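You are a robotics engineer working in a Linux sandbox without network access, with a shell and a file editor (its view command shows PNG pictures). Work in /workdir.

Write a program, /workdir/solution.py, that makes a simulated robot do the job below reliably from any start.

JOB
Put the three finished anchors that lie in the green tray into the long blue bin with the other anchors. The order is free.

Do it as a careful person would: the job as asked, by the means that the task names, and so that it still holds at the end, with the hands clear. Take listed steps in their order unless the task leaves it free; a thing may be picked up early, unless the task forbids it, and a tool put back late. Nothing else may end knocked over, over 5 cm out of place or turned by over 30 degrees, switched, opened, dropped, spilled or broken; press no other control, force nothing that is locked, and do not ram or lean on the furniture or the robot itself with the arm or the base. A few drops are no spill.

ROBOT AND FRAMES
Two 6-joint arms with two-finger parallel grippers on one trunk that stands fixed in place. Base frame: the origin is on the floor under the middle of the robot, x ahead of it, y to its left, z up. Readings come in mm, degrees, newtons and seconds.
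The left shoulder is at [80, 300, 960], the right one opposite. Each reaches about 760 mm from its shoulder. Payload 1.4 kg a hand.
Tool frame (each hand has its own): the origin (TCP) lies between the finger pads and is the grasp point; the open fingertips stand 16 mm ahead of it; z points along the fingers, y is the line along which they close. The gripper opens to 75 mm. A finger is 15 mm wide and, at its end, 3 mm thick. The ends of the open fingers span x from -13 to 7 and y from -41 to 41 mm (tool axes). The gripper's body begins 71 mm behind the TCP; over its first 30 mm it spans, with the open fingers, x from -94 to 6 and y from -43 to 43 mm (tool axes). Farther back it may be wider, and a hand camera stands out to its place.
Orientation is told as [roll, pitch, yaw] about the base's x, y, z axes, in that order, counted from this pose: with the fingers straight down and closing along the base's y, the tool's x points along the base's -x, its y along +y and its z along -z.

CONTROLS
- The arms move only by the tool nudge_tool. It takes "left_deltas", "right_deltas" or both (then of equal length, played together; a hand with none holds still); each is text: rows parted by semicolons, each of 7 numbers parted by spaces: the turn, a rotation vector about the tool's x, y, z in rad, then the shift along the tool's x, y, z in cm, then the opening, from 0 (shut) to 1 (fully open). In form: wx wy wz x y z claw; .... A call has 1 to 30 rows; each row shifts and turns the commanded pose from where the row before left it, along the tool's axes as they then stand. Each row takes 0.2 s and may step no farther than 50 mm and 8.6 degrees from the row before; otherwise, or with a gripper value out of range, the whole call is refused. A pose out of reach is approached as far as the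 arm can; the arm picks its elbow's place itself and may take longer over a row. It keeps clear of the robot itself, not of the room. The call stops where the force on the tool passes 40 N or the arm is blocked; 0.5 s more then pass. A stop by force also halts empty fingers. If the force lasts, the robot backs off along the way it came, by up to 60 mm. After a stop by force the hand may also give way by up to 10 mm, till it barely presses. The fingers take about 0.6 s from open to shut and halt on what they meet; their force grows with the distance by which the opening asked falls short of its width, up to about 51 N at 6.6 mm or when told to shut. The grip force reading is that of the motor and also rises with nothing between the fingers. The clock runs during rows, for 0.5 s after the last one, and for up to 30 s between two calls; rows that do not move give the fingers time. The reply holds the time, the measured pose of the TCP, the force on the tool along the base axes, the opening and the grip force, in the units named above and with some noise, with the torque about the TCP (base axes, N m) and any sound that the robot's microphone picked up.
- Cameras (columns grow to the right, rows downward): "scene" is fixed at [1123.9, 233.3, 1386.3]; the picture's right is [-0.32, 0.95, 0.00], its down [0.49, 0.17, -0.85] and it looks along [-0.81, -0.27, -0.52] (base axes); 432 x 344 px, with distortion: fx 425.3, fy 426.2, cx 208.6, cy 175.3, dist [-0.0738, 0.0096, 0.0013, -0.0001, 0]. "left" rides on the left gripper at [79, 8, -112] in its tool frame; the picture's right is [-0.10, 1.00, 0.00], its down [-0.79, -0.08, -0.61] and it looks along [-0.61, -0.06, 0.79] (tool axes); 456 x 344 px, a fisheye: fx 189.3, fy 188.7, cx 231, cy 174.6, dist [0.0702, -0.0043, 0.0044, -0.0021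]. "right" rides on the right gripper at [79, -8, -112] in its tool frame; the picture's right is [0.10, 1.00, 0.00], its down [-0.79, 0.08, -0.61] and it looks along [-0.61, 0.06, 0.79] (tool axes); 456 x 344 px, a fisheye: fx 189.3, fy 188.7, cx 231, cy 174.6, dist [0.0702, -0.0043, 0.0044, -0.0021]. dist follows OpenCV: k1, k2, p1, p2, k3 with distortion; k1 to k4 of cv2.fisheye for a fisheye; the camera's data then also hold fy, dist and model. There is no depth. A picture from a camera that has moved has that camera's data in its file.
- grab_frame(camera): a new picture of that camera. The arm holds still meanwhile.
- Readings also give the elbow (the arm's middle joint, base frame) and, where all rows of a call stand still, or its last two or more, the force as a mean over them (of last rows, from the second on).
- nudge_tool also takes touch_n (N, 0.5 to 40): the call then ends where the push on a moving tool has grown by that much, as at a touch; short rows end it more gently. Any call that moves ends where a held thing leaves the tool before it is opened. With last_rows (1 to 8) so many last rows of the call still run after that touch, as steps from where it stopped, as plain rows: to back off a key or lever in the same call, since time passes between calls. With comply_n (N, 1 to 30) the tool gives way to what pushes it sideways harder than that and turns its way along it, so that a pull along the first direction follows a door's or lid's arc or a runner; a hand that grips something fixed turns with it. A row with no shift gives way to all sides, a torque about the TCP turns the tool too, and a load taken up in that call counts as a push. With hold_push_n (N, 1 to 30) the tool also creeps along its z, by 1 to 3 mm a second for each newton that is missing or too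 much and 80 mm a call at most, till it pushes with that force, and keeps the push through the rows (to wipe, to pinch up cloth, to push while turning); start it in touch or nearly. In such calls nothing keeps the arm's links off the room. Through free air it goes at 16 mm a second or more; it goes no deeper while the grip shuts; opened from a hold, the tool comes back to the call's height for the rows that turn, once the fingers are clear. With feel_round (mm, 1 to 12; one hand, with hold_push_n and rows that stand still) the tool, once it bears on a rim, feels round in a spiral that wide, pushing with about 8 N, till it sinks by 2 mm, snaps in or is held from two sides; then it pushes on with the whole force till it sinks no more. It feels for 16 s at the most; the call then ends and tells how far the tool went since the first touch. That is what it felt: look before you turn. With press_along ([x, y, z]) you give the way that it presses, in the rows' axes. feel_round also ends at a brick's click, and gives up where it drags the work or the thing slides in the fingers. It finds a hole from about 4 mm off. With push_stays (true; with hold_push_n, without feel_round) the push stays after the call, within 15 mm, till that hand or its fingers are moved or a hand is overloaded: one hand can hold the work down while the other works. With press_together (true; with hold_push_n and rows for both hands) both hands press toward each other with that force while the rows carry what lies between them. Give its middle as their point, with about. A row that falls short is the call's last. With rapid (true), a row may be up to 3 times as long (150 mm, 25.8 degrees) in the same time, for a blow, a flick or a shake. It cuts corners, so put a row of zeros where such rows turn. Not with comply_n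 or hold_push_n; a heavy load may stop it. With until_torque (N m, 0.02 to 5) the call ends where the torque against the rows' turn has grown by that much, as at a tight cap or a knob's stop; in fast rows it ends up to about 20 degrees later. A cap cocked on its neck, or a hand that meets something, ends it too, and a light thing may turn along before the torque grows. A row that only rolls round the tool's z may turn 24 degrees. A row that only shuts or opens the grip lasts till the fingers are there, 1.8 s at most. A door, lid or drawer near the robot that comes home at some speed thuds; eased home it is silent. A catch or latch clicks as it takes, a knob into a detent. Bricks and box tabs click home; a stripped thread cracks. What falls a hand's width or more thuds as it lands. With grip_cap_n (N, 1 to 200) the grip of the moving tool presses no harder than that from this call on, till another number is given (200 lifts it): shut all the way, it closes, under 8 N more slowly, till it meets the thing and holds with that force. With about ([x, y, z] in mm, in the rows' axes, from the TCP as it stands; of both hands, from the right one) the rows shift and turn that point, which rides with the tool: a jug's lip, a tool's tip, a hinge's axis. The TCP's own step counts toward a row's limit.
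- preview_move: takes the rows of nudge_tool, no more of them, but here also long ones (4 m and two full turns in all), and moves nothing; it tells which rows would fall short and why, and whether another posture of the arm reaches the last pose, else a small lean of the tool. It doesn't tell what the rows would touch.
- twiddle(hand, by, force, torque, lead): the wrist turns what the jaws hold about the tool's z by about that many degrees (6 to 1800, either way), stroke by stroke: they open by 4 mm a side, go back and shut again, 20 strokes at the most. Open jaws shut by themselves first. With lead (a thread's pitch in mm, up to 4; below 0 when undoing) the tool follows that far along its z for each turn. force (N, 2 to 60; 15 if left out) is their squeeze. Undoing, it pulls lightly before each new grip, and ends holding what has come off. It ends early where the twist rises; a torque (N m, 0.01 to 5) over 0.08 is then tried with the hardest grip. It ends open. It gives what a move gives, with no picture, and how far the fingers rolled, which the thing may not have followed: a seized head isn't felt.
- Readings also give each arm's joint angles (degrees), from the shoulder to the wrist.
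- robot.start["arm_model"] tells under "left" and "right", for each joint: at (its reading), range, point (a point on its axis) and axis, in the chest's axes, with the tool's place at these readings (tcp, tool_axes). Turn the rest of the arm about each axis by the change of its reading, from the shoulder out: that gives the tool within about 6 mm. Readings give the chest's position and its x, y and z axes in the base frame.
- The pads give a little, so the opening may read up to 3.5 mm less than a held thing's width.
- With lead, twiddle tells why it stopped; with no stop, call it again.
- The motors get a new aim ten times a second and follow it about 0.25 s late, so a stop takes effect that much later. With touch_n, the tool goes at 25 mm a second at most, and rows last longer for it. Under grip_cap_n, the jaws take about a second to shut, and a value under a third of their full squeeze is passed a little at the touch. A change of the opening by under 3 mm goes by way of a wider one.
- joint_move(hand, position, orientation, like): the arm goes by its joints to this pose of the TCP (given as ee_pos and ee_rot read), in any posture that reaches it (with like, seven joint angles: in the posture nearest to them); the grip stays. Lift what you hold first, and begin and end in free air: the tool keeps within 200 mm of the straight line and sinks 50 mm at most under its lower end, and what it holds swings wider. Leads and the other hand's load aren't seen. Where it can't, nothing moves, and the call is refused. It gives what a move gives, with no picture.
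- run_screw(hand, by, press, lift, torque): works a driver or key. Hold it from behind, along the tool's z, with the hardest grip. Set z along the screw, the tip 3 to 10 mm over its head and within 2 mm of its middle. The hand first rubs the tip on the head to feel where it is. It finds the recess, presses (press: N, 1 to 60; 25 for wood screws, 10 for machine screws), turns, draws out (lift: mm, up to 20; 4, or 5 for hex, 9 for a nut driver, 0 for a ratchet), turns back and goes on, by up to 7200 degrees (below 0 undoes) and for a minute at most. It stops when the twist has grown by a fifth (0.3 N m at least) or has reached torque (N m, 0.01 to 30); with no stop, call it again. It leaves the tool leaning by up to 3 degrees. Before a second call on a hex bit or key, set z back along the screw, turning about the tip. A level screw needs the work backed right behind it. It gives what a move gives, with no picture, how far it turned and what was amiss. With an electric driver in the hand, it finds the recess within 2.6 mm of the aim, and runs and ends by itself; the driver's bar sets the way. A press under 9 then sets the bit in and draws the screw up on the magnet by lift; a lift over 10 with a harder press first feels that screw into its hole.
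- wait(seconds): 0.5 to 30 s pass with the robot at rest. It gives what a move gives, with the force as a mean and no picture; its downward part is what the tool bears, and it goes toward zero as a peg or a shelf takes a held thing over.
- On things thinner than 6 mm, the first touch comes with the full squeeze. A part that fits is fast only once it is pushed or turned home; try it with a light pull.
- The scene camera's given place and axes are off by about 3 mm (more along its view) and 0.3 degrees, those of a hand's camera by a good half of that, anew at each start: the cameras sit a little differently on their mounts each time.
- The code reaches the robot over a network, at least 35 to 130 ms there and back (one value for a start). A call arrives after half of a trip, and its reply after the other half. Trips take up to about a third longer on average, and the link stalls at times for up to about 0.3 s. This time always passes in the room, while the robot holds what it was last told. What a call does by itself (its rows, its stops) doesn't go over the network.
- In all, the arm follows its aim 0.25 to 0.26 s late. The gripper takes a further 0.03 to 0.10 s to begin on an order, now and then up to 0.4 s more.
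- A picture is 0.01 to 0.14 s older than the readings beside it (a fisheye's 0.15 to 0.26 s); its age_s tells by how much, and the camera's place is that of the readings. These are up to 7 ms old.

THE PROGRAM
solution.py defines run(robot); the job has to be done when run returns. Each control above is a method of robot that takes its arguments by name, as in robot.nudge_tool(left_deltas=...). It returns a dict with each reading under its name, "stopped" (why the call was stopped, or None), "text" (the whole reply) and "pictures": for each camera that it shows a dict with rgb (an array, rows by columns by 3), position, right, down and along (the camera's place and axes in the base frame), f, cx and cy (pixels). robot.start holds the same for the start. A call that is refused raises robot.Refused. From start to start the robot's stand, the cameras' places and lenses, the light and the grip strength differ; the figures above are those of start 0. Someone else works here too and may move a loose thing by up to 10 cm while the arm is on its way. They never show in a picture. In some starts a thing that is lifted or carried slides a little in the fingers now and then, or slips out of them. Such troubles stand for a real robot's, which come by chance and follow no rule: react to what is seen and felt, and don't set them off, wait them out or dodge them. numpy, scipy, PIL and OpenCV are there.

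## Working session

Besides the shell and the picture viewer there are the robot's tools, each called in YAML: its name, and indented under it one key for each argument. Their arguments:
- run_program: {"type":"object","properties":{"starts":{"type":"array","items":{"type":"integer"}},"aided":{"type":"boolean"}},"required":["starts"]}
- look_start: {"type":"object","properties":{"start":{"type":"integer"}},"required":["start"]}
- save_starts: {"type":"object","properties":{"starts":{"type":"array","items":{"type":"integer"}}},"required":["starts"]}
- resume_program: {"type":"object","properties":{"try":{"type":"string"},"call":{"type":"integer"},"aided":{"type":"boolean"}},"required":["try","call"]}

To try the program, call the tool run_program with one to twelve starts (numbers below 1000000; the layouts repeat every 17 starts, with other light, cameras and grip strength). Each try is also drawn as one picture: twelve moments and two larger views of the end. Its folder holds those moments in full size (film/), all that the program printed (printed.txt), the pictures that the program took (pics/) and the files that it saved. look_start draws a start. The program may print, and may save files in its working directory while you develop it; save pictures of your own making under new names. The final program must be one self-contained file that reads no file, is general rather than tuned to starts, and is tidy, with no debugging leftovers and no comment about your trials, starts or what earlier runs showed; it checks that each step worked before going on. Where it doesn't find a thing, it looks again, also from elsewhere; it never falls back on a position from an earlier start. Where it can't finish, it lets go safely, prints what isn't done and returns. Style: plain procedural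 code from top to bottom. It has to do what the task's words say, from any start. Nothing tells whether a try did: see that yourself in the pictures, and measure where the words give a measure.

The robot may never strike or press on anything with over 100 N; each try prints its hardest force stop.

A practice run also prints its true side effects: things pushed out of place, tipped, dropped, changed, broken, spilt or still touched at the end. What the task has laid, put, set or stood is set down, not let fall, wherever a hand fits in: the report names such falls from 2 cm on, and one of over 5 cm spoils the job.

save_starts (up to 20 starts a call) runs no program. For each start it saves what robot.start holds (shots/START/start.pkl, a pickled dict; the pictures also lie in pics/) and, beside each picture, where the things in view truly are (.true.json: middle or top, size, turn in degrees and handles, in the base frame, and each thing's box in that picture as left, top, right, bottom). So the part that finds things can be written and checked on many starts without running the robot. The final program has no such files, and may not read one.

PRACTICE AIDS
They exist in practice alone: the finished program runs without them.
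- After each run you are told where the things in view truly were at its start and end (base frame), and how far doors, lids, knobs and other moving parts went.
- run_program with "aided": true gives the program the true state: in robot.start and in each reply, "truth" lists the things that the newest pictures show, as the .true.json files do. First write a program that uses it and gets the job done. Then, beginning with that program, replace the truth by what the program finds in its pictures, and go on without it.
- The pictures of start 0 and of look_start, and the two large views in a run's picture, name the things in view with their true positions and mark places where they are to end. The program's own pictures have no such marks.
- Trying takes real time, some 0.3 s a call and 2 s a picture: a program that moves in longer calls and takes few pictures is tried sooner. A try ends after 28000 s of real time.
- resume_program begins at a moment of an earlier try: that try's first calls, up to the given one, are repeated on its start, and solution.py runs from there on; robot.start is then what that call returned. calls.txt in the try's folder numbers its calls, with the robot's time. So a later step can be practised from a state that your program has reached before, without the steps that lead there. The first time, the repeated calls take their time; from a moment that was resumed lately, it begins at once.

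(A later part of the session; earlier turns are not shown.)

run_program:
  starts: [0,1,2,3,4,5]
  aided: true

```text
start 0: the program ran to its end; ended at 98 s after 110 calls; force stops 0; side effects: none; picture: runs/005_start0/film.png
truly, at the start (base frame, mm): finished anchor middle [477.0, 232.0, 763.0], turned -134.0 degrees; finished anchor middle [517.0, 191.0, 763.0], turned 45.0 degrees; finished anchor middle [554.0, 143.0, 763.0], turned 98.0 degrees; finished anchor middle [479.0, -193.0, 791.0], turned 95.0 degrees; finished anchor middle [518.0, -210.0, 793.0], turned 6.0 degrees; finished anchor middle [433.0, -151.0, 781.0], turned 136.0 degrees; finished anchor middle [553.0, -263.0, 798.0], turned -146.0 degrees; finished anchor middle [528.0, -192.0, 806.0], turned -134.0 degrees; finished anchor middle [452.0, -138.0, 791.0], turned 1.0 degrees; finished anchor middle [563.0, -234.0, 809.0], turned 52.0 degrees; blue fabric bin middle [539.0, -191.0, 806.0], turned -135.0 degrees; finished anchor middle [564.0, -231.0, 788.0], turned -133.0 degrees; green checking tray middle [516.0, 191.0, 758.0], turned -135.0 degrees; finished anchor middle [514.0, -144.0, 806.0], turned 52.0 degrees; finished anchor middle [606.0, -288.0, 786.0], turned 115.0 degrees; finished anchor middle [489.0, -106.0, 805.0], turned 72.0 degrees
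truly, at the end (base frame, mm): finished anchor middle [480.0, -136.0, 809.0], turned -116.0 degrees; finished anchor middle [478.0, -153.0, 806.0], turned 130.0 degrees; finished anchor middle [513.0, -122.0, 815.0], turned 80.0 degrees; green checking tray middle [523.0, 197.0, 758.0], turned -137.0 degrees; finished anchor middle [479.0, -192.0, 790.0], turned 94.0 degrees; finished anchor middle [553.0, -264.0, 798.0], turned -146.0 degrees; finished anchor middle [518.0, -209.0, 793.0], turned 5.0 degrees; finished anchor middle [432.0, -150.0, 781.0], turned 137.0 degrees; finished anchor middle [563.0, -234.0, 808.0], turned 53.0 degrees; finished anchor middle [530.0, -194.0, 806.0], turned -134.0 degrees; finished anchor middle [446.0, -137.0, 786.0], turned 9.0 degrees; finished anchor middle [564.0, -231.0, 788.0], turned -133.0 degrees; finished anchor middle [503.0, -167.0, 786.0], turned 150.0 degrees; blue fabric bin middle [539.0, -191.0, 806.0], turned -135.0 degrees; finished anchor middle [606.0, -288.0, 786.0], turned 115.0 degrees; finished anchor middle [570.0, -214.0, 792.0], turned 92.0 degrees
.7 []
   held up [12.  8. 12.] [389.0, -63.0, 878.0] 96
go 48.6  [471.3, -158.3, 892.7] [0.2, -40.3, -45.0] F [-10.9, 10.2, -2.1] w 12.7 []
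   held over [12.  3. 13.] [473.0, -155.0, 875.0] 97
go 49.5  [471.1, -158.7, 862.6] [0.2, -40.1, -45.0] F [-1.4, 0.9, 0.9] w 12.7 []
feel [862.6, 858.9, 857.2, 855.1, 852.8, 849.6, 846.1, 844.6, 840.1, 837.8, 835.9, 834.1, 833.5, 833.4] cmd 821.0 [-1.8, 1.5, 2.9]
   held down [12.  5. 12.] [474.0, -155.0, 816.0] 97
open 61.4  [476.3, -157.6, 834.1] [0.2, -40.6, -45.1] F [-1.0, 1.8, 2.4] w 26.8 []
go 62.6  [458.1, -136.7, 899.3] [0.1, -40.4, -45.1] F [7.9, -7.0, 0.4] w 26.8 []
   held left [46. 26. 73.] [485.0, -127.0, 814.0] 120
go 64.1  [388.2, -71.9, 896.4] [0.0, -39.3, -45.3] F [5.9, -6.7, 0.7] w 44.8 []
go 66.3  [448.8, 149.2, 880.1] [0.2, -25.4, -20.0] F [0.0, -0.6, -0.4] w 44.8 []
go 67.8  [555.0, 140.3, 828.6] [-0.7, -25.8, 7.7] F [-10.6, 3.2, 0.2] w 44.8 []
MOVED [554. 143. 763.] {'name': 'finished anchor', 'centre': [560.0, 147.0, 763.0], 'size': [21.0, 21.0, 75.0], 'yaw': 96.0, 'tilt': 87, 'foot_top_z': [748.0, 778.0]}
go 68.7  [560.8, 144.4, 827.6] [-0.6, -25.6, 8.2] F [-7.0, 2.3, -0.3] w 44.8 []
go 69.8  [564.0, 144.1, 789.4] [-0.7, -25.9, 8.3] F [1.2, -0.9, 2.7] w 44.8 []
feel [789.4, 787.2, 783.6, 781.6, 776.9, 773.8, 773.4, 772.9] cmd 760.0 [-0.1, -0.1, 4.1]
shut 76.9  [564.1, 142.1, 773.0] [-1.0, -25.9, 8.3] F [-2.1, 0.7, 3.2] w 12.9 []
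go 77.9  [552.5, 144.6, 799.4] [0.6, -23.1, 7.5] F [-1.8, 0.1, -3.7] w 12.9 []
   held lift [7. 3. 9.] [549.0, 147.0, 788.0] 89
go 80.6  [417.3, -39.1, 892.8] [0.2, -38.4, -44.7] F [3.4, -2.8, -1.4] w 12.9 []
   held up [13.  6. 11.] [419.0, -32.0, 876.0] 76
go 82.3  [505.1, -123.6, 891.1] [0.1, -39.9, -44.7] F [-10.7, 11.0, -2.5] w 12.9 []
   held over [13.  6. 11.] [507.0, -117.0, 874.0] 74
go 83.2  [504.1, -123.2, 862.1] [0.1, -39.7, -44.7] F [4.9, -4.0, 0.9] w 12.9 []
feel [862.1, 860.8, 857.9, 856.5, 850.6, 848.8, 845.9, 845.9, 845.9] cmd 836.0 [0.1, -0.7, 1.9]
   held down [14.  6. 11.] [509.0, -120.0, 828.0] 74
open 90.8  [505.7, -128.5, 844.1] [0.1, -40.8, -45.0] F [0.2, -0.1, 1.7] w 26.9 []
go 92.1  [486.1, -107.6, 896.0] [0.1, -40.2, -45.0] F [2.3, -1.4, 0.2] w 26.9 []
   held left [30.  9. 81.] [513.0, -122.0, 815.0] 101
go 93.7  [418.3, -42.2, 896.2] [0.1, -39.3, -44.9] F [4.0, -5.1, 0.4] w 44.5 []
go 95.7  [449.0, 147.2, 878.2] [-0.2, -25.2, -20.8] F [-1.4, 0.8, -0.1] w 44.5 []
go 97.5  [394.4, 298.2, 884.3] [-0.1, -0.4, 0.1] F [-5.3, -0.4, -1.0] w 74.9 []

start 1: the program ran to its end; ended at 111 s after 126 calls; force stops 0; side effects: none; picture: runs/005_start1/film.png
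truly, at the start (base frame, mm): finished anchor middle [442.0, 197.0, 763.0], turned -134.0 degrees; finished anchor middle [481.0, 156.0, 763.0], turned 45.0 degrees; finished anchor middle [519.0, 108.0, 763.0], turned 98.0 degrees; finished anchor middle [444.0, -228.0, 791.0], turned 95.0 degrees; finished anchor middle [482.0, -245.0, 793.0], turned 6.0 degrees; finished anchor middle [441.0, -230.0, 773.0], turned -120.0 degrees; finished anchor middle [493.0, -228.0, 806.0], turned -134.0 degrees; finished anchor middle [458.0, -201.0, 798.0], turned 166.0 degrees; finished anchor middle [398.0, -186.0, 781.0], turned 136.0 degrees; finished anchor middle [518.0, -299.0, 798.0], turned -146.0 degrees; finished anchor middle [492.0, -236.0, 784.0], turned -164.0 degrees; finished anchor middle [417.0, -174.0, 791.0], turned 1.0 degrees; finished anchor middle [528.0, -269.0, 809.0], turned 52.0 degrees; blue fabric bin middle [503.0, -226.0, 806.0], turned -135.0 degrees; finished anchor middle [478.0, -179.0, 806.0], turned 52.0 degrees; finished anchor middle [528.0, -266.0, 788.0], turned -133.0 degrees
truly, at the end (base frame, mm): finished anchor middle [444.0, -198.0, 794.0], turned -140.0 degrees; finished anchor middle [453.0, -198.0, 808.0], turned 27.0 degrees; finished anchor middle [471.0, -158.0, 818.0], turned 118.0 degrees; green checking tray middle [490.0, 157.0, 758.0], turned -136.0 degrees; finished anchor middle [444.0, -228.0, 790.0], turned 98.0 degrees; finished anchor middle [518.0, -299.0, 798.0], turned -146.0 degrees; finished anchor middle [482.0, -245.0, 793.0], turned 5.0 degrees; finished anchor middle [528.0, -270.0, 808.0], turned 53.0 degrees; finished anchor middle [494.0, -229.0, 806.0], turned -133.0 degrees; finished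 anchor middle [397.0, -186.0, 781.0], turned 136.0 degrees; finished anchor middle [542.0, -301.0, 789.0], turned -2.0 degrees; finished anchor middle [492.0, -235.0, 783.0], turned -167.0 degrees; finished anchor middle [528.0, -267.0, 788.0], turned -134.0 degrees; finished anchor middle [412.0, -173.0, 788.0], turned 6.0 degrees; blue fabric bin middle [503.0, -226.0, 806.0], turned -135.0 degrees; finished anchor middle [467.0, -201.0, 787.0], turned 98.0 degrees
.2, -39.7, -44.7] F [-8.9, 13.2, -3.5] w 13.0 []
   held over [-1. -7.  9.] [435.0, -200.0, 883.0] 99
go 52.8  [436.8, -191.0, 863.0] [0.2, -39.7, -44.7] F [0.0, -1.2, 0.9] w 13.0 []
feel [863.0, 861.0, 856.2, 853.5, 853.4, 850.6, 847.0, 844.2, 840.8, 837.4, 837.4, 835.7, 834.4, 832.6, 829.7, 828.2, 825.9, 825.1, 823.7] cmd 806.0 [-2.7, 4.8, 3.6]
   held down [-1. -3.  9.] [446.0, -201.0, 818.0] 101
open 68.6  [448.9, -190.2, 822.3] [0.4, -41.4, -44.6] F [-0.8, 1.2, 3.1] w 27.0 []
go 70.0  [422.7, -167.5, 890.4] [0.6, -39.4, -45.2] F [-0.8, 1.7, -2.1] w 27.0 []
   held left [19. -1. 91.] [453.0, -198.0, 808.0] 94
go 71.5  [355.5, -109.0, 894.1] [0.1, -39.2, -45.2] F [6.0, -7.4, -0.8] w 44.4 []
go 74.1  [447.5, 150.1, 882.1] [0.0, -25.2, -19.6] F [-3.0, 0.4, 0.1] w 44.4 []
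go 75.5  [518.4, 106.6, 826.2] [-0.3, -25.3, 8.0] F [-5.0, 3.0, 1.1] w 44.4 []
MOVED [519. 108. 763.] {'name': 'finished anchor', 'centre': [526.0, 107.0, 763.0], 'size': [21.0, 21.0, 75.0], 'yaw': 96.0, 'tilt': 87, 'foot_top_z': [748.0, 778.0]}
go 76.4  [525.8, 104.2, 826.7] [-0.4, -25.3, 8.1] F [-7.3, 3.4, -0.2] w 44.4 []
go 77.6  [529.3, 104.0, 788.0] [-0.5, -25.5, 8.3] F [-1.2, 0.0, 2.5] w 44.4 []
feel [788.0, 784.6, 781.8, 780.4, 777.1, 774.3, 770.9, 768.6, 767.6, 767.6] cmd 754.0 [-1.4, 0.7, 4.1]
shut 86.4  [531.2, 103.4, 767.1] [-0.9, -26.2, 8.5] F [-1.6, 1.2, 3.6] w 12.9 []
go 87.5  [519.1, 109.0, 802.9] [1.0, -23.6, 7.7] F [3.4, -1.8, -4.4] w 12.9 []
   held lift [ 5. -4.  3.] [516.0, 105.0, 798.0] 89
go 90.1  [381.5, -73.9, 891.0] [0.2, -38.6, -44.5] F [5.4, -5.1, -1.0] w 12.9 []
   held up [ 3. -3.  7.] [381.0, -77.0, 884.0] 75
go 91.9  [468.2, -160.3, 891.1] [0.0, -39.6, -44.7] F [-10.9, 11.8, -3.4] w 12.9 []
   held over [ 3. -6.  7.] [465.0, -166.0, 884.0] 74
go 92.8  [468.7, -160.7, 864.4] [0.0, -39.6, -44.7] F [2.2, -4.6, 1.2] w 12.9 []
feel [864.4, 860.4, 859.3, 854.7, 852.4, 850.8, 846.7, 845.3, 842.4, 838.8, 835.9, 832.6, 832.1, 832.1] cmd 821.0 [0.7, -0.2, 1.9]
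   held down [ 3. -6.  6.] [467.0, -167.0, 825.0] 74
open 104.6  [471.3, -162.8, 832.6] [0.1, -40.6, -44.6] F [-1.0, 0.2, 2.1] w 25.7 []
go 105.8  [454.4, -140.9, 896.7] [0.2, -40.3, -44.7] F [-1.0, 1.8, -1.1] w 25.7 []
   held left [33. -1. 75.] [471.0, -158.0, 818.0] 109
go 107.3  [388.2, -75.3, 895.3] [0.3, -39.3, -45.4] F [4.7, -4.6, -0.5] w 44.8 []
go 109.5  [448.8, 148.3, 880.3] [0.1, -25.2, -19.9] F [3.5, -0.8, -0.2] w 44.8 []
go 111.3  [398.7, 302.3, 887.7] [0.1, -0.5, 0.1] F [-1.8, -0.8, 0.2] w 74.7 []

start 2: the program ran to its end; ended at 109 s after 121 calls; force stops 0; side effects: finished anchor was let fall 3 cm into its place; picture: runs/005_start2/film.png
truly, at the start (base frame, mm): finished anchor middle [513.0, 197.0, 763.0], turned -134.0 degrees; blue fabric bin top [574.0, -226.0, 754.0], turned -135.0 degrees; finished anchor middle [552.0, 156.0, 763.0], turned 45.0 degrees; finished anchor middle [590.0, 108.0, 763.0], turned 98.0 degrees; finished anchor middle [515.0, -228.0, 791.0], turned 95.0 degrees; finished anchor middle [469.0, -186.0, 781.0], turned 136.0 degrees; finished anchor middle [512.0, -230.0, 773.0], turned -120.0 degrees; finished anchor middle [487.0, -174.0, 791.0], turned 1.0 degrees; finished anchor middle [529.0, -201.0, 798.0], turned 166.0 degrees; finished anchor middle [553.0, -245.0, 793.0], turned 6.0 degrees; finished anchor middle [490.0, -184.0, 763.0], turned -131.0 degrees; finished anchor middle [563.0, -228.0, 806.0], turned -134.0 degrees; finished anchor middle [551.0, -246.0, 763.0], turned -122.0 degrees; finished anchor middle [549.0, -232.0, 774.0], turned -51.0 degrees; finished anchor middle [500.0, -157.0, 784.0], turned 60.0 degrees; finished anchor middle [563.0, -236.0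, 784.0], turned -164.0 degrees
truly, at the end (base frame, mm): finished anchor middle [513.0, -207.0, 796.0], turned -148.0 degrees; finished anchor middle [515.0, -187.0, 802.0], turned 36.0 degrees; finished anchor middle [560.0, -146.0, 811.0], turned -143.0 degrees; green checking tray middle [560.0, 141.0, 758.0], turned -135.0 degrees; finished anchor middle [515.0, -228.0, 790.0], turned 100.0 degrees; finished anchor middle [468.0, -186.0, 781.0], turned 134.0 degrees; finished anchor middle [512.0, -230.0, 773.0], turned -120.0 degrees; finished anchor middle [553.0, -245.0, 793.0], turned 5.0 degrees; finished anchor middle [483.0, -173.0, 789.0], turned 4.0 degrees; finished anchor middle [589.0, -299.0, 798.0], turned -146.0 degrees; finished anchor middle [551.0, -246.0, 763.0], turned -122.0 degrees; finished anchor middle [566.0, -230.0, 806.0], turned -133.0 degrees; finished anchor middle [490.0, -184.0, 763.0], turned -131.0 degrees; finished anchor middle [549.0, -232.0, 774.0], turned -50.0 degrees; finished anchor middle [537.0, -202.0, 787.0], turned 138.0 degrees; finished anchor middle [584.0, -293.0, 763.0], turned -123.0 degrees
2  [507.4, -189.0, 893.4] [0.3, -49.7, -45.0] F [-9.9, 10.1, -1.7] w 12.8 []
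   held over [ 4. -2.  6.] [507.0, -192.0, 886.0] 112
go 53.1  [508.4, -190.0, 865.5] [0.3, -49.8, -45.0] F [-1.5, 2.1, 1.1] w 12.8 []
feel [865.5, 863.8, 860.1, 856.9, 853.6, 848.0, 847.4, 844.6, 839.6, 837.7, 832.5, 830.5, 829.6, 828.8, 827.9, 826.6, 826.0, 824.0, 820.0] cmd 806.0 [-5.5, 6.3, 1.9]
   held down [ 4. -1.  6.] [509.0, -196.0, 813.0] 113
open 69.2  [512.8, -190.3, 820.5] [0.8, -50.9, -45.3] F [0.5, -0.3, -0.3] w 26.7 []
go 70.7  [492.1, -171.2, 896.0] [0.6, -50.3, -45.3] F [7.2, -5.7, -0.4] w 26.8 []
   held left [55.  4. 81.] [515.0, -187.0, 802.0] 97
go 72.2  [425.1, -104.3, 895.7] [0.2, -49.4, -45.3] F [4.5, -4.6, -0.6] w 44.8 []
go 74.6  [446.6, 152.5, 876.6] [0.0, -24.7, -19.8] F [-2.1, 0.1, -1.9] w 44.8 []
go 76.5  [589.1, 110.0, 828.8] [-0.8, -25.2, 7.9] F [-13.2, 5.2, 0.1] w 44.8 []
MOVED [590. 108. 763.] {'name': 'finished anchor', 'centre': [595.0, 103.0, 763.0], 'size': [21.0, 21.0, 75.0], 'yaw': 97.0, 'tilt': 87, 'foot_top_z': [748.0, 778.0]}
go 77.4  [595.3, 105.5, 828.0] [-0.7, -25.2, 8.2] F [-10.1, 5.0, 0.0] w 44.8 []
go 78.5  [598.0, 104.2, 790.5] [-1.0, -25.7, 8.3] F [3.6, -1.5, 1.9] w 44.8 []
feel [790.5, 787.3, 783.3, 782.0, 780.0, 776.1, 773.2, 771.4, 770.8, 770.7] cmd 754.0 [0.6, -0.5, 4.1]
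shut 86.9  [598.6, 103.8, 770.0] [-0.4, -26.0, 8.0] F [3.0, -1.3, 4.8] w 12.8 []
go 87.9  [587.0, 108.4, 793.6] [1.4, -22.9, 7.3] F [0.2, 0.0, -3.6] w 12.8 []
   held lift [7. 1. 6.] [583.0, 109.0, 785.0] 89
go 90.6  [451.5, -72.4, 889.9] [0.0, -48.4, -44.6] F [7.2, -5.9, -1.4] w 12.8 []
   held up [ 6. -1.  4.] [450.0, -73.0, 883.0] 63
go 92.4  [537.6, -156.4, 890.0] [-0.1, -49.5, -44.7] F [-12.1, 12.3, -2.0] w 12.8 []
   held over [6. 1. 3.] [537.0, -155.0, 883.0] 62
go 93.5  [539.9, -158.9, 865.5] [-0.1, -49.8, -44.7] F [6.9, -5.1, 1.4] w 12.8 []
feel [865.5, 859.4, 858.3, 856.8, 853.4, 850.7, 847.6, 842.7, 841.9, 841.8] cmd 833.0 [0.2, 0.1, 1.1]
   held down [7. 1. 4.] [540.0, -158.0, 834.0] 62
open 102.4  [539.2, -161.2, 841.4] [-0.4, -50.6, -44.8] F [1.4, -1.6, 1.8] w 26.1 []
go 103.7  [519.9, -141.2, 899.7] [-0.4, -50.6, -44.8] F [-0.6, 1.2, -0.8] w 26.1 []
   held left [72.  5. 60.] [524.0, -139.0, 806.0] 98
go 105.2  [452.4, -75.2, 896.5] [-0.4, -49.4, -44.7] F [5.3, -5.2, -1.0] w 45.0 []
go 107.4  [446.3, 150.7, 874.1] [-0.2, -24.3, -20.0] F [-0.6, 0.5, -2.2] w 45.0 []
go 109.2  [396.1, 299.5, 887.3] [-0.4, -0.4, -0.1] F [-8.2, 0.1, -1.4] w 75.0 []

start 3: the program ran to its end; ended at 106 s after 119 calls; force stops 0; side effects: none; picture: runs/005_start3/film.png
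truly, at the start (base frame, mm): finished anchor middle [477.0, 232.0, 763.0], turned -134.0 degrees; blue fabric bin top [539.0, -191.0, 754.0], turned -135.0 degrees; finished anchor middle [517.0, 191.0, 763.0], turned 45.0 degrees; finished anchor middle [554.0, 143.0, 763.0], turned 98.0 degrees; finished anchor middle [479.0, -193.0, 791.0], turned 95.0 degrees; finished anchor middle [477.0, -195.0, 773.0], turned -120.0 degrees; finished anchor middle [518.0, -210.0, 793.0], turned 6.0 degrees; finished anchor middle [433.0, -151.0, 781.0], turned 136.0 degrees; finished anchor middle [553.0, -263.0, 798.0], turned -146.0 degrees; finished anchor middle [494.0, -166.0, 798.0], turned 166.0 degrees; finished anchor middle [528.0, -192.0, 806.0], turned -134.0 degrees; finished anchor middle [452.0, -138.0, 791.0], turned 1.0 degrees; finished anchor middle [528.0, -200.0, 784.0], turned -164.0 degrees; finished anchor middle [563.0, -234.0, 809.0], turned 52.0 degrees; finished anchor middle [549.0, -257.0, 763.0], turned -123.0 degrees; blue fabric bin middle [539.0, -191.0, 806.0], turned -135.0 degrees
truly, at the end (base frame, mm): finished anchor middle [477.0, -172.0, 796.0], turned -110.0 degrees; blue fabric bin top [539.0, -191.0, 754.0], turned -135.0 degrees; finished anchor middle [480.0, -151.0, 801.0], turned 33.0 degrees; finished anchor middle [510.0, -123.0, 818.0], turned 74.0 degrees; green checking tray middle [523.0, 182.0, 758.0], turned -135.0 degrees; finished anchor middle [479.0, -193.0, 790.0], turned 106.0 degrees; finished anchor middle [553.0, -264.0, 798.0], turned -146.0 degrees; finished anchor middle [518.0, -209.0, 793.0], turned 5.0 degrees; finished anchor middle [433.0, -151.0, 781.0], turned 135.0 degrees; finished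 anchor middle [549.0, -257.0, 763.0], turned -123.0 degrees; finished anchor middle [577.0, -265.0, 789.0], turned -2.0 degrees; finished anchor middle [563.0, -234.0, 808.0], turned 53.0 degrees; finished anchor middle [531.0, -195.0, 806.0], turned -132.0 degrees; finished anchor middle [528.0, -200.0, 784.0], turned -165.0 degrees; finished anchor middle [448.0, -138.0, 789.0], turned 4.0 degrees; finished anchor middle [564.0, -231.0, 788.0], turned -133.0 degrees
[470.6, -155.7, 891.3] [0.0, -39.8, -44.9] F [-11.0, 12.0, -2.9] w 12.5 []
   held over [10.  1.  9.] [470.0, -154.0, 878.0] 101
go 51.4  [470.4, -156.2, 864.1] [0.0, -39.7, -44.9] F [-0.1, -1.4, 1.6] w 12.5 []
feel [864.1, 862.6, 858.4, 855.8, 853.7, 850.0, 847.6, 841.8, 841.2, 837.1, 834.3, 832.3, 828.9, 826.4, 825.2, 824.2, 823.3, 822.1, 821.9] cmd 806.0 [2.3, -2.2, 3.2]
   held down [10.  3.  9.] [476.0, -158.0, 809.0] 103
open 67.3  [478.9, -157.6, 821.7] [0.2, -41.3, -44.6] F [0.3, 1.9, 3.5] w 27.0 []
go 68.8  [456.7, -137.0, 894.9] [0.3, -39.9, -45.1] F [6.8, -7.9, -0.8] w 27.0 []
   held left [39.  5. 89.] [480.0, -152.0, 801.0] 92
go 70.3  [389.6, -71.4, 895.4] [0.1, -39.4, -45.2] F [1.4, 0.2, -0.4] w 45.0 []
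go 72.5  [449.2, 149.1, 882.9] [-0.1, -25.5, -19.8] F [-5.0, 2.7, -1.0] w 45.0 []
go 74.0  [552.8, 139.7, 827.2] [-0.7, -25.5, 7.4] F [-11.7, 4.9, 0.2] w 45.0 []
MOVED [554. 143. 763.] {'name': 'finished anchor', 'centre': [561.0, 133.0, 763.0], 'size': [21.0, 21.0, 75.0], 'yaw': 105.0, 'tilt': 87, 'foot_top_z': [746.0, 780.0]}
go 74.9  [561.3, 133.8, 826.8] [-0.6, -25.5, 8.1] F [-7.3, 3.8, 0.0] w 45.0 []
go 76.0  [563.7, 132.0, 789.9] [-0.7, -25.6, 8.1] F [-2.7, 1.7, 2.1] w 45.0 []
feel [789.9, 786.9, 784.3, 780.5, 777.6, 774.4, 773.1, 772.8, 772.7] cmd 757.0 [-0.9, 1.1, 4.9]
shut 83.6  [565.3, 131.8, 772.7] [-0.5, -26.2, 8.1] F [-3.9, 1.8, 4.5] w 13.0 []
go 84.6  [553.0, 136.5, 797.2] [1.3, -23.1, 7.3] F [0.0, -0.4, -4.1] w 13.0 []
   held lift [8. 4. 7.] [548.0, 140.0, 788.0] 90
go 87.4  [417.5, -38.5, 891.8] [0.0, -38.3, -44.3] F [2.7, -2.9, -1.3] w 13.0 []
   held up [14.  3.  7.] [415.0, -32.0, 878.0] 74
go 89.1  [503.4, -122.4, 891.2] [0.0, -39.8, -44.6] F [-12.6, 10.9, -3.4] w 13.0 []
   held over [13.  5.  7.] [503.0, -115.0, 877.0] 73
go 90.0  [503.9, -123.2, 866.8] [0.0, -40.0, -44.6] F [-6.4, 5.3, 0.4] w 13.0 []
feel [866.8, 862.1, 860.5, 856.3, 854.1, 850.7, 847.5, 844.9, 843.4, 843.4, 843.3] cmd 830.0 [0.9, -0.7, 2.1]
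   held down [13.  4.  6.] [506.0, -120.0, 830.0] 72
open 99.2  [504.3, -129.6, 841.8] [-0.5, -41.1, -44.8] F [0.5, -0.8, 1.4] w 26.7 []
go 100.4  [485.7, -110.2, 898.2] [-0.4, -40.6, -44.8] F [5.8, -5.7, 0.2] w 26.7 []
   held left [32.  9. 78.] [510.0, -123.0, 818.0] 105
go 102.0  [417.0, -44.0, 896.8] [-0.3, -39.3, -44.8] F [5.8, -4.6, -1.0] w 45.0 []
go 104.0  [447.3, 148.2, 878.1] [-0.1, -24.9, -20.5] F [0.1, 0.0, -0.8] w 45.0 []
go 105.9  [398.8, 298.2, 886.5] [-0.3, -0.4, 0.0] F [-8.0, -0.2, -1.5] w 74.9 []

start 4: the program ran to its end; ended at 105 s after 111 calls; force stops 0; side effects: none; picture: runs/005_start4/film.png
truly, at the start (base frame, mm): finished anchor middle [442.0, 197.0, 763.0], turned -134.0 degrees; finished anchor middle [481.0, 156.0, 763.0], turned 45.0 degrees; finished anchor middle [519.0, 108.0, 763.0], turned 98.0 degrees; finished anchor middle [444.0, -228.0, 791.0], turned 95.0 degrees; finished anchor middle [482.0, -245.0, 793.0], turned 6.0 degrees; finished anchor middle [441.0, -230.0, 773.0], turned -120.0 degrees; finished anchor middle [493.0, -228.0, 806.0], turned -134.0 degrees; finished anchor middle [458.0, -201.0, 798.0], turned 166.0 degrees; finished anchor middle [398.0, -186.0, 781.0], turned 136.0 degrees; finished anchor middle [518.0, -299.0, 798.0], turned -146.0 degrees; finished anchor middle [492.0, -236.0, 784.0], turned -164.0 degrees; finished anchor middle [417.0, -174.0, 791.0], turned 1.0 degrees; finished anchor middle [528.0, -269.0, 809.0], turned 52.0 degrees; blue fabric bin middle [503.0, -226.0, 806.0], turned -135.0 degrees; finished anchor middle [478.0, -179.0, 806.0], turned 52.0 degrees; finished anchor middle [514.0, -293.0, 763.0], turned -123.0 degrees
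truly, at the end (base frame, mm): finished anchor middle [442.0, -207.0, 796.0], turned -149.0 degrees; finished anchor middle [445.0, -186.0, 801.0], turned 33.0 degrees; finished anchor middle [475.0, -159.0, 818.0], turned 138.0 degrees; green checking tray middle [491.0, 140.0, 758.0], turned -135.0 degrees; finished anchor middle [445.0, -228.0, 790.0], turned 97.0 degrees; finished anchor middle [518.0, -299.0, 798.0], turned -146.0 degrees; finished anchor middle [441.0, -230.0, 773.0], turned -120.0 degrees; finished anchor middle [482.0, -245.0, 793.0], turned 5.0 degrees; finished anchor middle [514.0, -293.0, 763.0], turned -123.0 degrees; finished anchor middle [528.0, -269.0, 808.0], turned 53.0 degrees; finished anchor middle [496.0, -230.0, 806.0], turned -133.0 degrees; finished anchor middle [397.0, -186.0, 781.0], turned 136.0 degrees; finished anchor middle [542.0, -301.0, 789.0], turned -2.0 degrees; finished anchor middle [492.0, -236.0, 784.0], turned -165.0 degrees; finished anchor middle [528.0, -266.0, 788.0], turned -133.0 degrees; finished anchor middle [413.0, -173.0, 789.0], turned 5.0 degrees
1.0, 879.0] 100
go 48.5  [438.5, -190.2, 891.5] [0.1, -40.0, -44.8] F [-8.6, 11.9, -2.8] w 12.8 []
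   held over [18.  5.  9.] [437.0, -181.0, 873.0] 101
go 49.5  [438.7, -190.6, 864.6] [0.1, -40.0, -44.8] F [3.9, -5.5, 1.1] w 12.8 []
feel [864.6, 862.6, 855.0, 855.3, 852.4, 848.0, 846.8, 843.8, 840.8, 837.3, 835.4, 834.4, 833.6, 832.8, 831.8, 831.2, 830.2, 829.4, 828.9] cmd 806.0 [-0.1, -0.3, 3.4]
   held down [18.  7.  8.] [440.0, -189.0, 811.0] 103
open 66.5  [442.0, -199.6, 829.9] [-1.1, -42.5, -44.7] F [1.9, -3.1, 1.0] w 26.7 []
go 68.0  [421.6, -170.8, 888.9] [-0.1, -38.9, -45.0] F [0.0, 1.4, -1.9] w 26.7 []
   held left [34.  6. 86.] [445.0, -186.0, 801.0] 93
go 69.6  [355.4, -108.2, 896.3] [-0.2, -39.2, -45.3] F [4.0, -6.0, -0.8] w 44.7 []
go 72.4  [451.8, 149.9, 885.6] [0.2, -25.7, -19.9] F [-2.8, 0.3, -0.1] w 44.7 []
go 73.8  [517.5, 111.5, 827.0] [-0.4, -25.4, 7.9] F [-5.3, 1.7, 0.5] w 44.7 []
MOVED [519. 108. 763.] {'name': 'finished anchor', 'centre': [530.0, 94.0, 763.0], 'size': [21.0, 21.0, 75.0], 'yaw': 106.0, 'tilt': 87, 'foot_top_z': [746.0, 780.0]}
go 74.8  [529.6, 95.0, 827.3] [-0.5, -25.5, 7.8] F [-0.3, 1.0, -0.1] w 44.7 []
go 76.0  [531.4, 94.5, 788.3] [-0.6, -25.6, 7.9] F [0.6, -0.1, 1.5] w 44.7 []
feel [788.3, 785.0, 782.8, 780.0, 776.9, 774.3, 773.9, 773.4] cmd 760.0 [0.2, -0.3, 4.1]
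shut 83.7  [533.2, 92.7, 773.5] [-0.4, -25.9, 8.1] F [1.4, -0.5, 4.8] w 12.6 []
go 84.8  [521.1, 99.6, 798.3] [1.4, -23.4, 7.4] F [-1.3, 1.8, -4.1] w 12.6 []
   held lift [9. 5. 9.] [516.0, 104.0, 787.0] 89
go 87.3  [381.8, -74.0, 891.1] [0.4, -38.2, -44.7] F [2.4, -3.0, -2.4] w 12.6 []
   held up [16.  6.  9.] [381.0, -65.0, 874.0] 74
go 89.2  [467.2, -158.4, 891.9] [0.1, -39.7, -44.7] F [-11.2, 11.5, -3.4] w 12.6 []
   held over [16.  4. 10.] [466.0, -151.0, 874.0] 73
go 90.2  [465.7, -157.6, 861.8] [0.2, -39.4, -44.7] F [2.1, -3.6, 1.0] w 12.6 []
feel [861.8, 861.7, 857.2, 855.2, 851.6, 849.0, 846.6, 846.5, 846.5] cmd 836.0 [0.0, -2.1, 2.6]
   held down [16.  5.  9.] [470.0, -155.0, 829.0] 72
open 98.2  [469.4, -165.9, 845.0] [-0.7, -41.0, -44.8] F [2.2, -3.1, 2.2] w 26.8 []
go 99.4  [452.0, -144.6, 897.8] [-0.7, -40.2, -44.8] F [7.8, -9.9, 0.4] w 26.8 []
   held left [31.  7. 78.] [475.0, -159.0, 818.0] 104
go 101.0  [387.6, -73.9, 898.0] [-0.1, -39.2, -44.8] F [5.7, -5.7, 0.1] w 44.8 []
go 103.2  [450.3, 148.6, 881.8] [0.2, -25.7, -19.9] F [-2.0, 0.6, -0.6] w 44.8 []
go 105.1  [398.8, 298.0, 886.1] [-0.1, -0.3, 0.0] F [-4.8, -0.1, -1.0] w 74.6 []

start 5: the program ran to its end; ended at 120 s after 133 calls; force stops 0; side effects: none; picture: runs/005_start5/film.png
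truly, at the start (base frame, mm): finished anchor middle [513.0, 197.0, 763.0], turned -134.0 degrees; finished anchor middle [552.0, 156.0, 763.0], turned 45.0 degrees; finished anchor middle [590.0, 108.0, 763.0], turned 98.0 degrees; finished anchor middle [469.0, -186.0, 781.0], turned 136.0 degrees; finished anchor middle [515.0, -228.0, 791.0], turned 95.0 degrees; finished anchor middle [512.0, -230.0, 773.0], turned -120.0 degrees; finished anchor middle [487.0, -174.0, 791.0], turned 1.0 degrees; finished anchor middle [529.0, -201.0, 798.0], turned 166.0 degrees; finished anchor middle [553.0, -245.0, 793.0], turned 6.0 degrees; finished anchor middle [490.0, -184.0, 763.0], turned -131.0 degrees; finished anchor middle [563.0, -228.0, 806.0], turned -134.0 degrees; finished anchor middle [500.0, -157.0, 784.0], turned 60.0 degrees; finished anchor middle [563.0, -236.0, 784.0], turned -164.0 degrees; finished anchor middle [549.0, -179.0, 806.0], turned 52.0 degrees; finished anchor middle [489.0, -139.0, 777.0], turned -48.0 degrees; blue fabric bin middle [574.0, -226.0, 806.0], turned -135.0 degrees
truly, at the end (base frame, mm): finished anchor middle [511.0, -197.0, 797.0], turned -149.0 degrees; finished anchor middle [522.0, -205.0, 812.0], turned 40.0 degrees; finished anchor middle [547.0, -159.0, 818.0], turned -138.0 degrees; green checking tray middle [557.0, 155.0, 758.0], turned -136.0 degrees; finished anchor middle [515.0, -228.0, 790.0], turned 98.0 degrees; finished anchor middle [468.0, -186.0, 781.0], turned 134.0 degrees; finished anchor middle [512.0, -230.0, 773.0], turned -120.0 degrees; finished anchor middle [553.0, -245.0, 793.0], turned 5.0 degrees; finished anchor middle [483.0, -173.0, 788.0], turned 6.0 degrees; finished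 anchor middle [589.0, -299.0, 798.0], turned -146.0 degrees; finished anchor middle [531.0, -202.0, 795.0], turned 174.0 degrees; finished anchor middle [564.0, -228.0, 806.0], turned -135.0 degrees; finished anchor middle [585.0, -293.0, 763.0], turned -123.0 degrees; finished anchor middle [563.0, -236.0, 783.0], turned -166.0 degrees; finished anchor middle [598.0, -270.0, 808.0], turned 53.0 degrees; finished anchor middle [612.0, -301.0, 789.0], turned -2.0 degrees
.9, 2.3, -0.5] w 12.9 []
   held over [-22. -15.   3.] [506.0, -214.0, 902.0] 112
go 59.9  [506.8, -190.5, 863.6] [0.1, -49.6, -44.8] F [2.7, -3.0, 0.4] w 12.9 []
feel [863.6, 863.3, 858.7, 854.8, 849.6, 846.5, 846.1, 843.2, 842.8, 841.6, 841.1, 840.1, 839.2, 837.7, 836.0, 835.0, 833.1, 829.6, 826.8] cmd 806.0 [-8.4, 10.1, 6.1]
   held down [-11.  -9.   6.] [517.0, -208.0, 832.0] 114
open 76.0  [520.7, -187.9, 825.8] [0.9, -51.9, -44.3] F [-1.7, 3.3, 2.2] w 26.8 []
go 77.4  [492.8, -171.1, 896.5] [0.6, -50.3, -45.1] F [7.3, -8.4, -0.2] w 26.9 []
   held left [37. -4. 88.] [522.0, -205.0, 812.0] 89
go 78.9  [424.3, -106.4, 892.7] [0.4, -49.2, -45.6] F [5.3, -4.7, -0.6] w 44.7 []
go 81.4  [445.6, 151.7, 871.9] [0.1, -24.4, -20.0] F [-2.0, 0.2, -1.6] w 44.7 []
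go 83.2  [588.3, 107.5, 827.3] [-0.4, -25.2, 7.7] F [-3.0, 1.0, 1.2] w 44.7 []
MOVED [590. 108. 763.] {'name': 'finished anchor', 'centre': [593.0, 107.0, 763.0], 'size': [21.0, 21.0, 75.0], 'yaw': 97.0, 'tilt': 87, 'foot_top_z': [748.0, 778.0]}
go 84.1  [590.7, 106.0, 827.7] [-0.4, -25.2, 7.7] F [-7.5, 2.6, 0.6] w 44.7 []
go 85.2  [593.1, 104.8, 789.5] [-0.7, -25.6, 7.9] F [6.6, -3.8, 1.7] w 44.7 []
feel [789.5, 785.6, 784.4, 781.9, 778.1, 775.0, 772.0, 769.8, 765.9, 764.5, 764.5] cmd 751.0 [-1.3, 0.3, 2.1]
shut 94.6  [594.9, 105.4, 764.4] [-0.5, -26.0, 7.9] F [-4.9, 2.5, 2.9] w 12.8 []
go 95.8  [585.8, 108.7, 798.4] [1.1, -23.4, 7.2] F [-0.2, 0.2, -3.1] w 12.8 []
   held lift [ 4. -4.  2.] [584.0, 104.0, 795.0] 89
go 98.5  [452.2, -71.0, 887.4] [-0.5, -48.0, -44.4] F [2.3, -2.1, -2.1] w 12.7 []
   held up [ -7. -10.   3.] [450.0, -83.0, 891.0] 65
go 100.2  [538.4, -156.3, 885.4] [-0.4, -48.3, -44.4] F [-6.7, 5.7, -2.6] w 12.7 []
   held over [-24. -11.  -2.] [541.0, -174.0, 905.0] 62
go 101.2  [538.6, -157.0, 858.1] [-0.4, -48.7, -44.4] F [-1.4, 1.6, 0.6] w 12.7 []
feel [858.1, 858.5, 856.9, 852.8, 852.3, 847.0, 843.3, 841.2, 838.4, 836.0, 832.6, 828.6, 827.9, 827.3] cmd 821.0 [-2.2, 2.3, 1.6]
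   held down [-6. -9.  3.] [536.0, -169.0, 830.0] 64
open 113.2  [538.2, -158.3, 826.5] [-0.2, -49.3, -44.6] F [-4.6, 3.5, 1.4] w 26.8 []
go 114.4  [522.9, -140.6, 900.2] [0.0, -50.6, -44.9] F [9.8, -8.3, 0.2] w 26.5 []
   held left [44.  4. 75.] [547.0, -159.0, 818.0] 105
go 115.9  [455.0, -73.5, 894.3] [-0.1, -49.4, -44.9] F [5.9, -6.2, -1.7] w 44.7 []
go 118.1  [449.2, 149.8, 878.2] [0.1, -24.9, -20.1] F [0.5, -0.7, 0.1] w 44.7 []
go 120.1  [397.4, 299.6, 887.9] [0.0, -0.4, 0.1] F [-7.3, 0.7, -2.0] w 74.7 []
```

```bash
cd /workdir/runs/; for s in 0 1 2 3 4 5; do echo == $s; grep -E "MOVED|LOST|stopped|sound" 005_start$s/printed.txt | cut -c1-150;  grep held 005_start$s/printed.txt | grep -v left| sed 's/\] \[.*\]/]/; s/ *held //' | tr -s ' ' | tr '\n' '|'; echo; done; head -24 005_start2/printed.txt | cut -c1-140
```

```text
== 0
MOVED [517. 191. 763.] {'name': 'finished anchor', 'centre': [522.0, 198.0, 763.0], 'size': [21.0, 21.0, 75.0], 'yaw': 119.0, 'tilt': 87, 'foot_top_z'
MOVED [554. 143. 763.] {'name': 'finished anchor', 'centre': [560.0, 147.0, 763.0], 'size': [21.0, 21.0, 75.0], 'yaw': 96.0, 'tilt': 87, 'foot_top_z':
lift [7. 1. 9.] 85|up [ 9. 6. 13.] 101|over [10. 4. 14.] 101|down [10. 6. 13.] 102|lift [ 4. -0. 8.] 85|up [12. 8. 12.] 96|over [12. 3. 13.] 97|down [12. 5. 12.] 97|lift [7. 3. 9.] 89|up [13. 6. 11.] 76|over [13. 6. 11.] 74|down [14. 6. 11.] 74|
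== 1
MOVED [481. 156. 763.] {'name': 'finished anchor', 'centre': [485.0, 160.0, 763.0], 'size': [21.0, 21.0, 75.0], 'yaw': 120.0, 'tilt': 87, 'foot_top_z'
MOVED [519. 108. 763.] {'name': 'finished anchor', 'centre': [526.0, 107.0, 763.0], 'size': [21.0, 21.0, 75.0], 'yaw': 96.0, 'tilt': 87, 'foot_top_z':
lift [3. 1. 5.] 85|up [ 2. -3. 7.] 101|over [ 2. -7. 8.] 102|down [ 2. -6. 8.] 102|lift [ 3. -2. 5.] 86|up [-1. -3. 9.] 99|over [-1. -7. 9.] 99|down [-1. -3. 9.] 101|lift [ 5. -4. 3.] 89|up [ 3. -3. 7.] 75|over [ 3. -6. 7.] 74|down [ 3. -6. 6.] 74|
== 2
MOVED [590. 108. 763.] {'name': 'finished anchor', 'centre': [595.0, 103.0, 763.0], 'size': [21.0, 21.0, 75.0], 'yaw': 97.0, 'tilt': 87, 'foot_top_z':
lift [7. 1. 4.] 84|up [ 6. -2. 4.] 109|over [ 6. -2. 4.] 109|down [ 7. -2. 4.] 110|lift [ 5. -2. 8.] 85|up [ 5. -1. 6.] 110|over [ 4. -2. 6.] 112|down [ 4. -1. 6.] 113|lift [7. 1. 6.] 89|up [ 6. -1. 4.] 63|over [6. 1. 3.] 62|down [7. 1. 4.] 62|
== 3
MOVED [554. 143. 763.] {'name': 'finished anchor', 'centre': [561.0, 133.0, 763.0], 'size': [21.0, 21.0, 75.0], 'yaw': 105.0, 'tilt': 87, 'foot_top_z'
lift [5. 1. 8.] 84|up [8. 4. 8.] 99|over [9. 3. 9.] 99|down [9. 4. 9.] 100|lift [ 5. 1. 10.] 85|up [10. 4. 8.] 100|over [10. 1. 9.] 101|down [10. 3. 9.] 103|lift [8. 4. 7.] 90|up [14. 3. 7.] 74|over [13. 5. 7.] 73|down [13. 4. 6.] 72|
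== 4
MOVED [519. 108. 763.] {'name': 'finished anchor', 'centre': [530.0, 94.0, 763.0], 'size': [21.0, 21.0, 75.0], 'yaw': 106.0, 'tilt': 87, 'foot_top_z':
lift [7. 0. 8.] 84|up [10. 7. 11.] 99|over [10. 5. 13.] 99|down [12. 6. 12.] 100|lift [7. 3. 8.] 85|up [18. 7. 7.] 100|over [18. 5. 9.] 101|down [18. 7. 8.] 103|lift [9. 5. 9.] 89|up [16. 6. 9.] 74|over [16. 4. 10.] 73|down [16. 5. 9.] 72|
== 5
MOVED [590. 108. 763.] {'name': 'finished anchor', 'centre': [593.0, 107.0, 763.0], 'size': [21.0, 21.0, 75.0], 'yaw': 97.0, 'tilt': 87, 'foot_top_z':
lift [3. 1. 2.] 85|up [ -2. -10. 1.] 110|over [-11. -13. -2.] 112|down [ 0. -12. 1.] 112|lift [-1. -2. 5.] 85|up [-12. -11. 6.] 109|over [-22. -15. 3.] 112|down [-11. -9. 6.] 114|lift [ 4. -4. 2.] 89|up [ -7. -10. 3.] 65|over [-24. -11. -2.] 62|down [-6. -9. 3.] 64|
go 1.6  [331.7, -400.2, 928.1] [-0.3, 0.2, 0.2] F [7.0, -0.3, 0.8] w 75.1 []
go 3.6  [510.4, 200.0, 824.8] [0.0, -24.9, -44.4] F [-6.0, 2.0, 0.0] w 44.9 []
go 4.7  [516.7, 198.1, 787.4] [0.5, -25.6, -44.6] F [0.3, 0.3, 2.1] w 44.9 []
feel [787.4, 783.8, 780.3, 777.7, 775.0, 772.0, 768.8, 768.5, 768.1] cmd 757.0 [-1.6, 0.9, 4.6]
shut 12.3  [518.1, 197.6, 768.4] [0.8, -25.8, -45.0] F [-0.9, 0.7, 3.6] w 12.4 []
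go 13.3  [507.2, 198.8, 803.4] [-0.7, -23.8, -44.4] F [-0.4, 0.5, -3.6] w 12.4 []
   held lift [7. 1. 4.] [504.0, 203.0, 797.0] 84
go 16.3  [434.5, -86.4, 897.9] [-0.1, -49.0, -45.5] F [0.7, -0.1, -0.7] w 12.4 []
   held up [ 6. -2.  4.] [432.0, -87.0, 891.0] 109
go 18.1  [520.1, -174.0, 891.0] [-0.1, -49.3, -45.4] F [-11.8, 12.0, -2.7] w 12.4 []
   held over [ 6. -2.  4.] [518.0, -175.0, 884.0] 109
go 19.0  [521.4, -174.5, 866.1] [-0.2, -49.7, -45.3] F [2.2, -2.0, 1.2] w 12.4 []
feel [866.1, 862.3, 859.7, 853.4, 853.4, 850.1, 847.4, 842.1, 840.6, 839.8, 838.4, 838.5] cmd 827.0 [1.7, -1.0, 1.6]
   held down [ 7. -2.  4.] [522.0, -178.0, 831.0] 110
open 28.9  [524.2, -177.8, 837.7] [-0.2, -50.6, -45.1] F [0.5, 1.6, 1.3] w 26.5 []
go 30.2  [507.3, -158.9, 896.2] [-0.1, -50.2, -45.1] F [9.7, -10.3, 0.0] w 26.5 []
   held left [70. 25. 58.] [525.0, -141.0, 805.0] 98
go 31.8  [440.5, -92.3, 895.2] [-0.1, -49.3, -45.3] F [5.4, -5.4, -0.3] w 44.7 []
go 34.2  [448.8, 150.8, 876.8] [-0.1, -24.8, -20.0] F [-1.2, 0.9, -1.1] w 44.7 []
go 36.6  [549.7, 155.8, 827.3] [-0.6, -24.9, 44.7] F [-12.2, 4.1, -0.7] w 44.7 []
go 37.7  [553.4, 154.1, 789.7] [-1.0, -25.1, 44.9] F [-3.8, 1.6, 2.4] w 44.7 []
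feel [789.7, 784.9, 783.7, 779.2, 777.4, 772.9, 771.3, 771.1, 771.0] cmd 757.0 [0.2, -0.2, 3.1]
shut 46.0  [554.8, 154.6, 770.6] [-1.0, -25.3, 45.2] F [-4.6, 1.4, 3.1] w 12.8 []
go 47.0  [544.0, 158.8, 799.0] [1.8, -24.1, 44.1] F [-0.6, -0.8, -4.1] w 12.8 []
```

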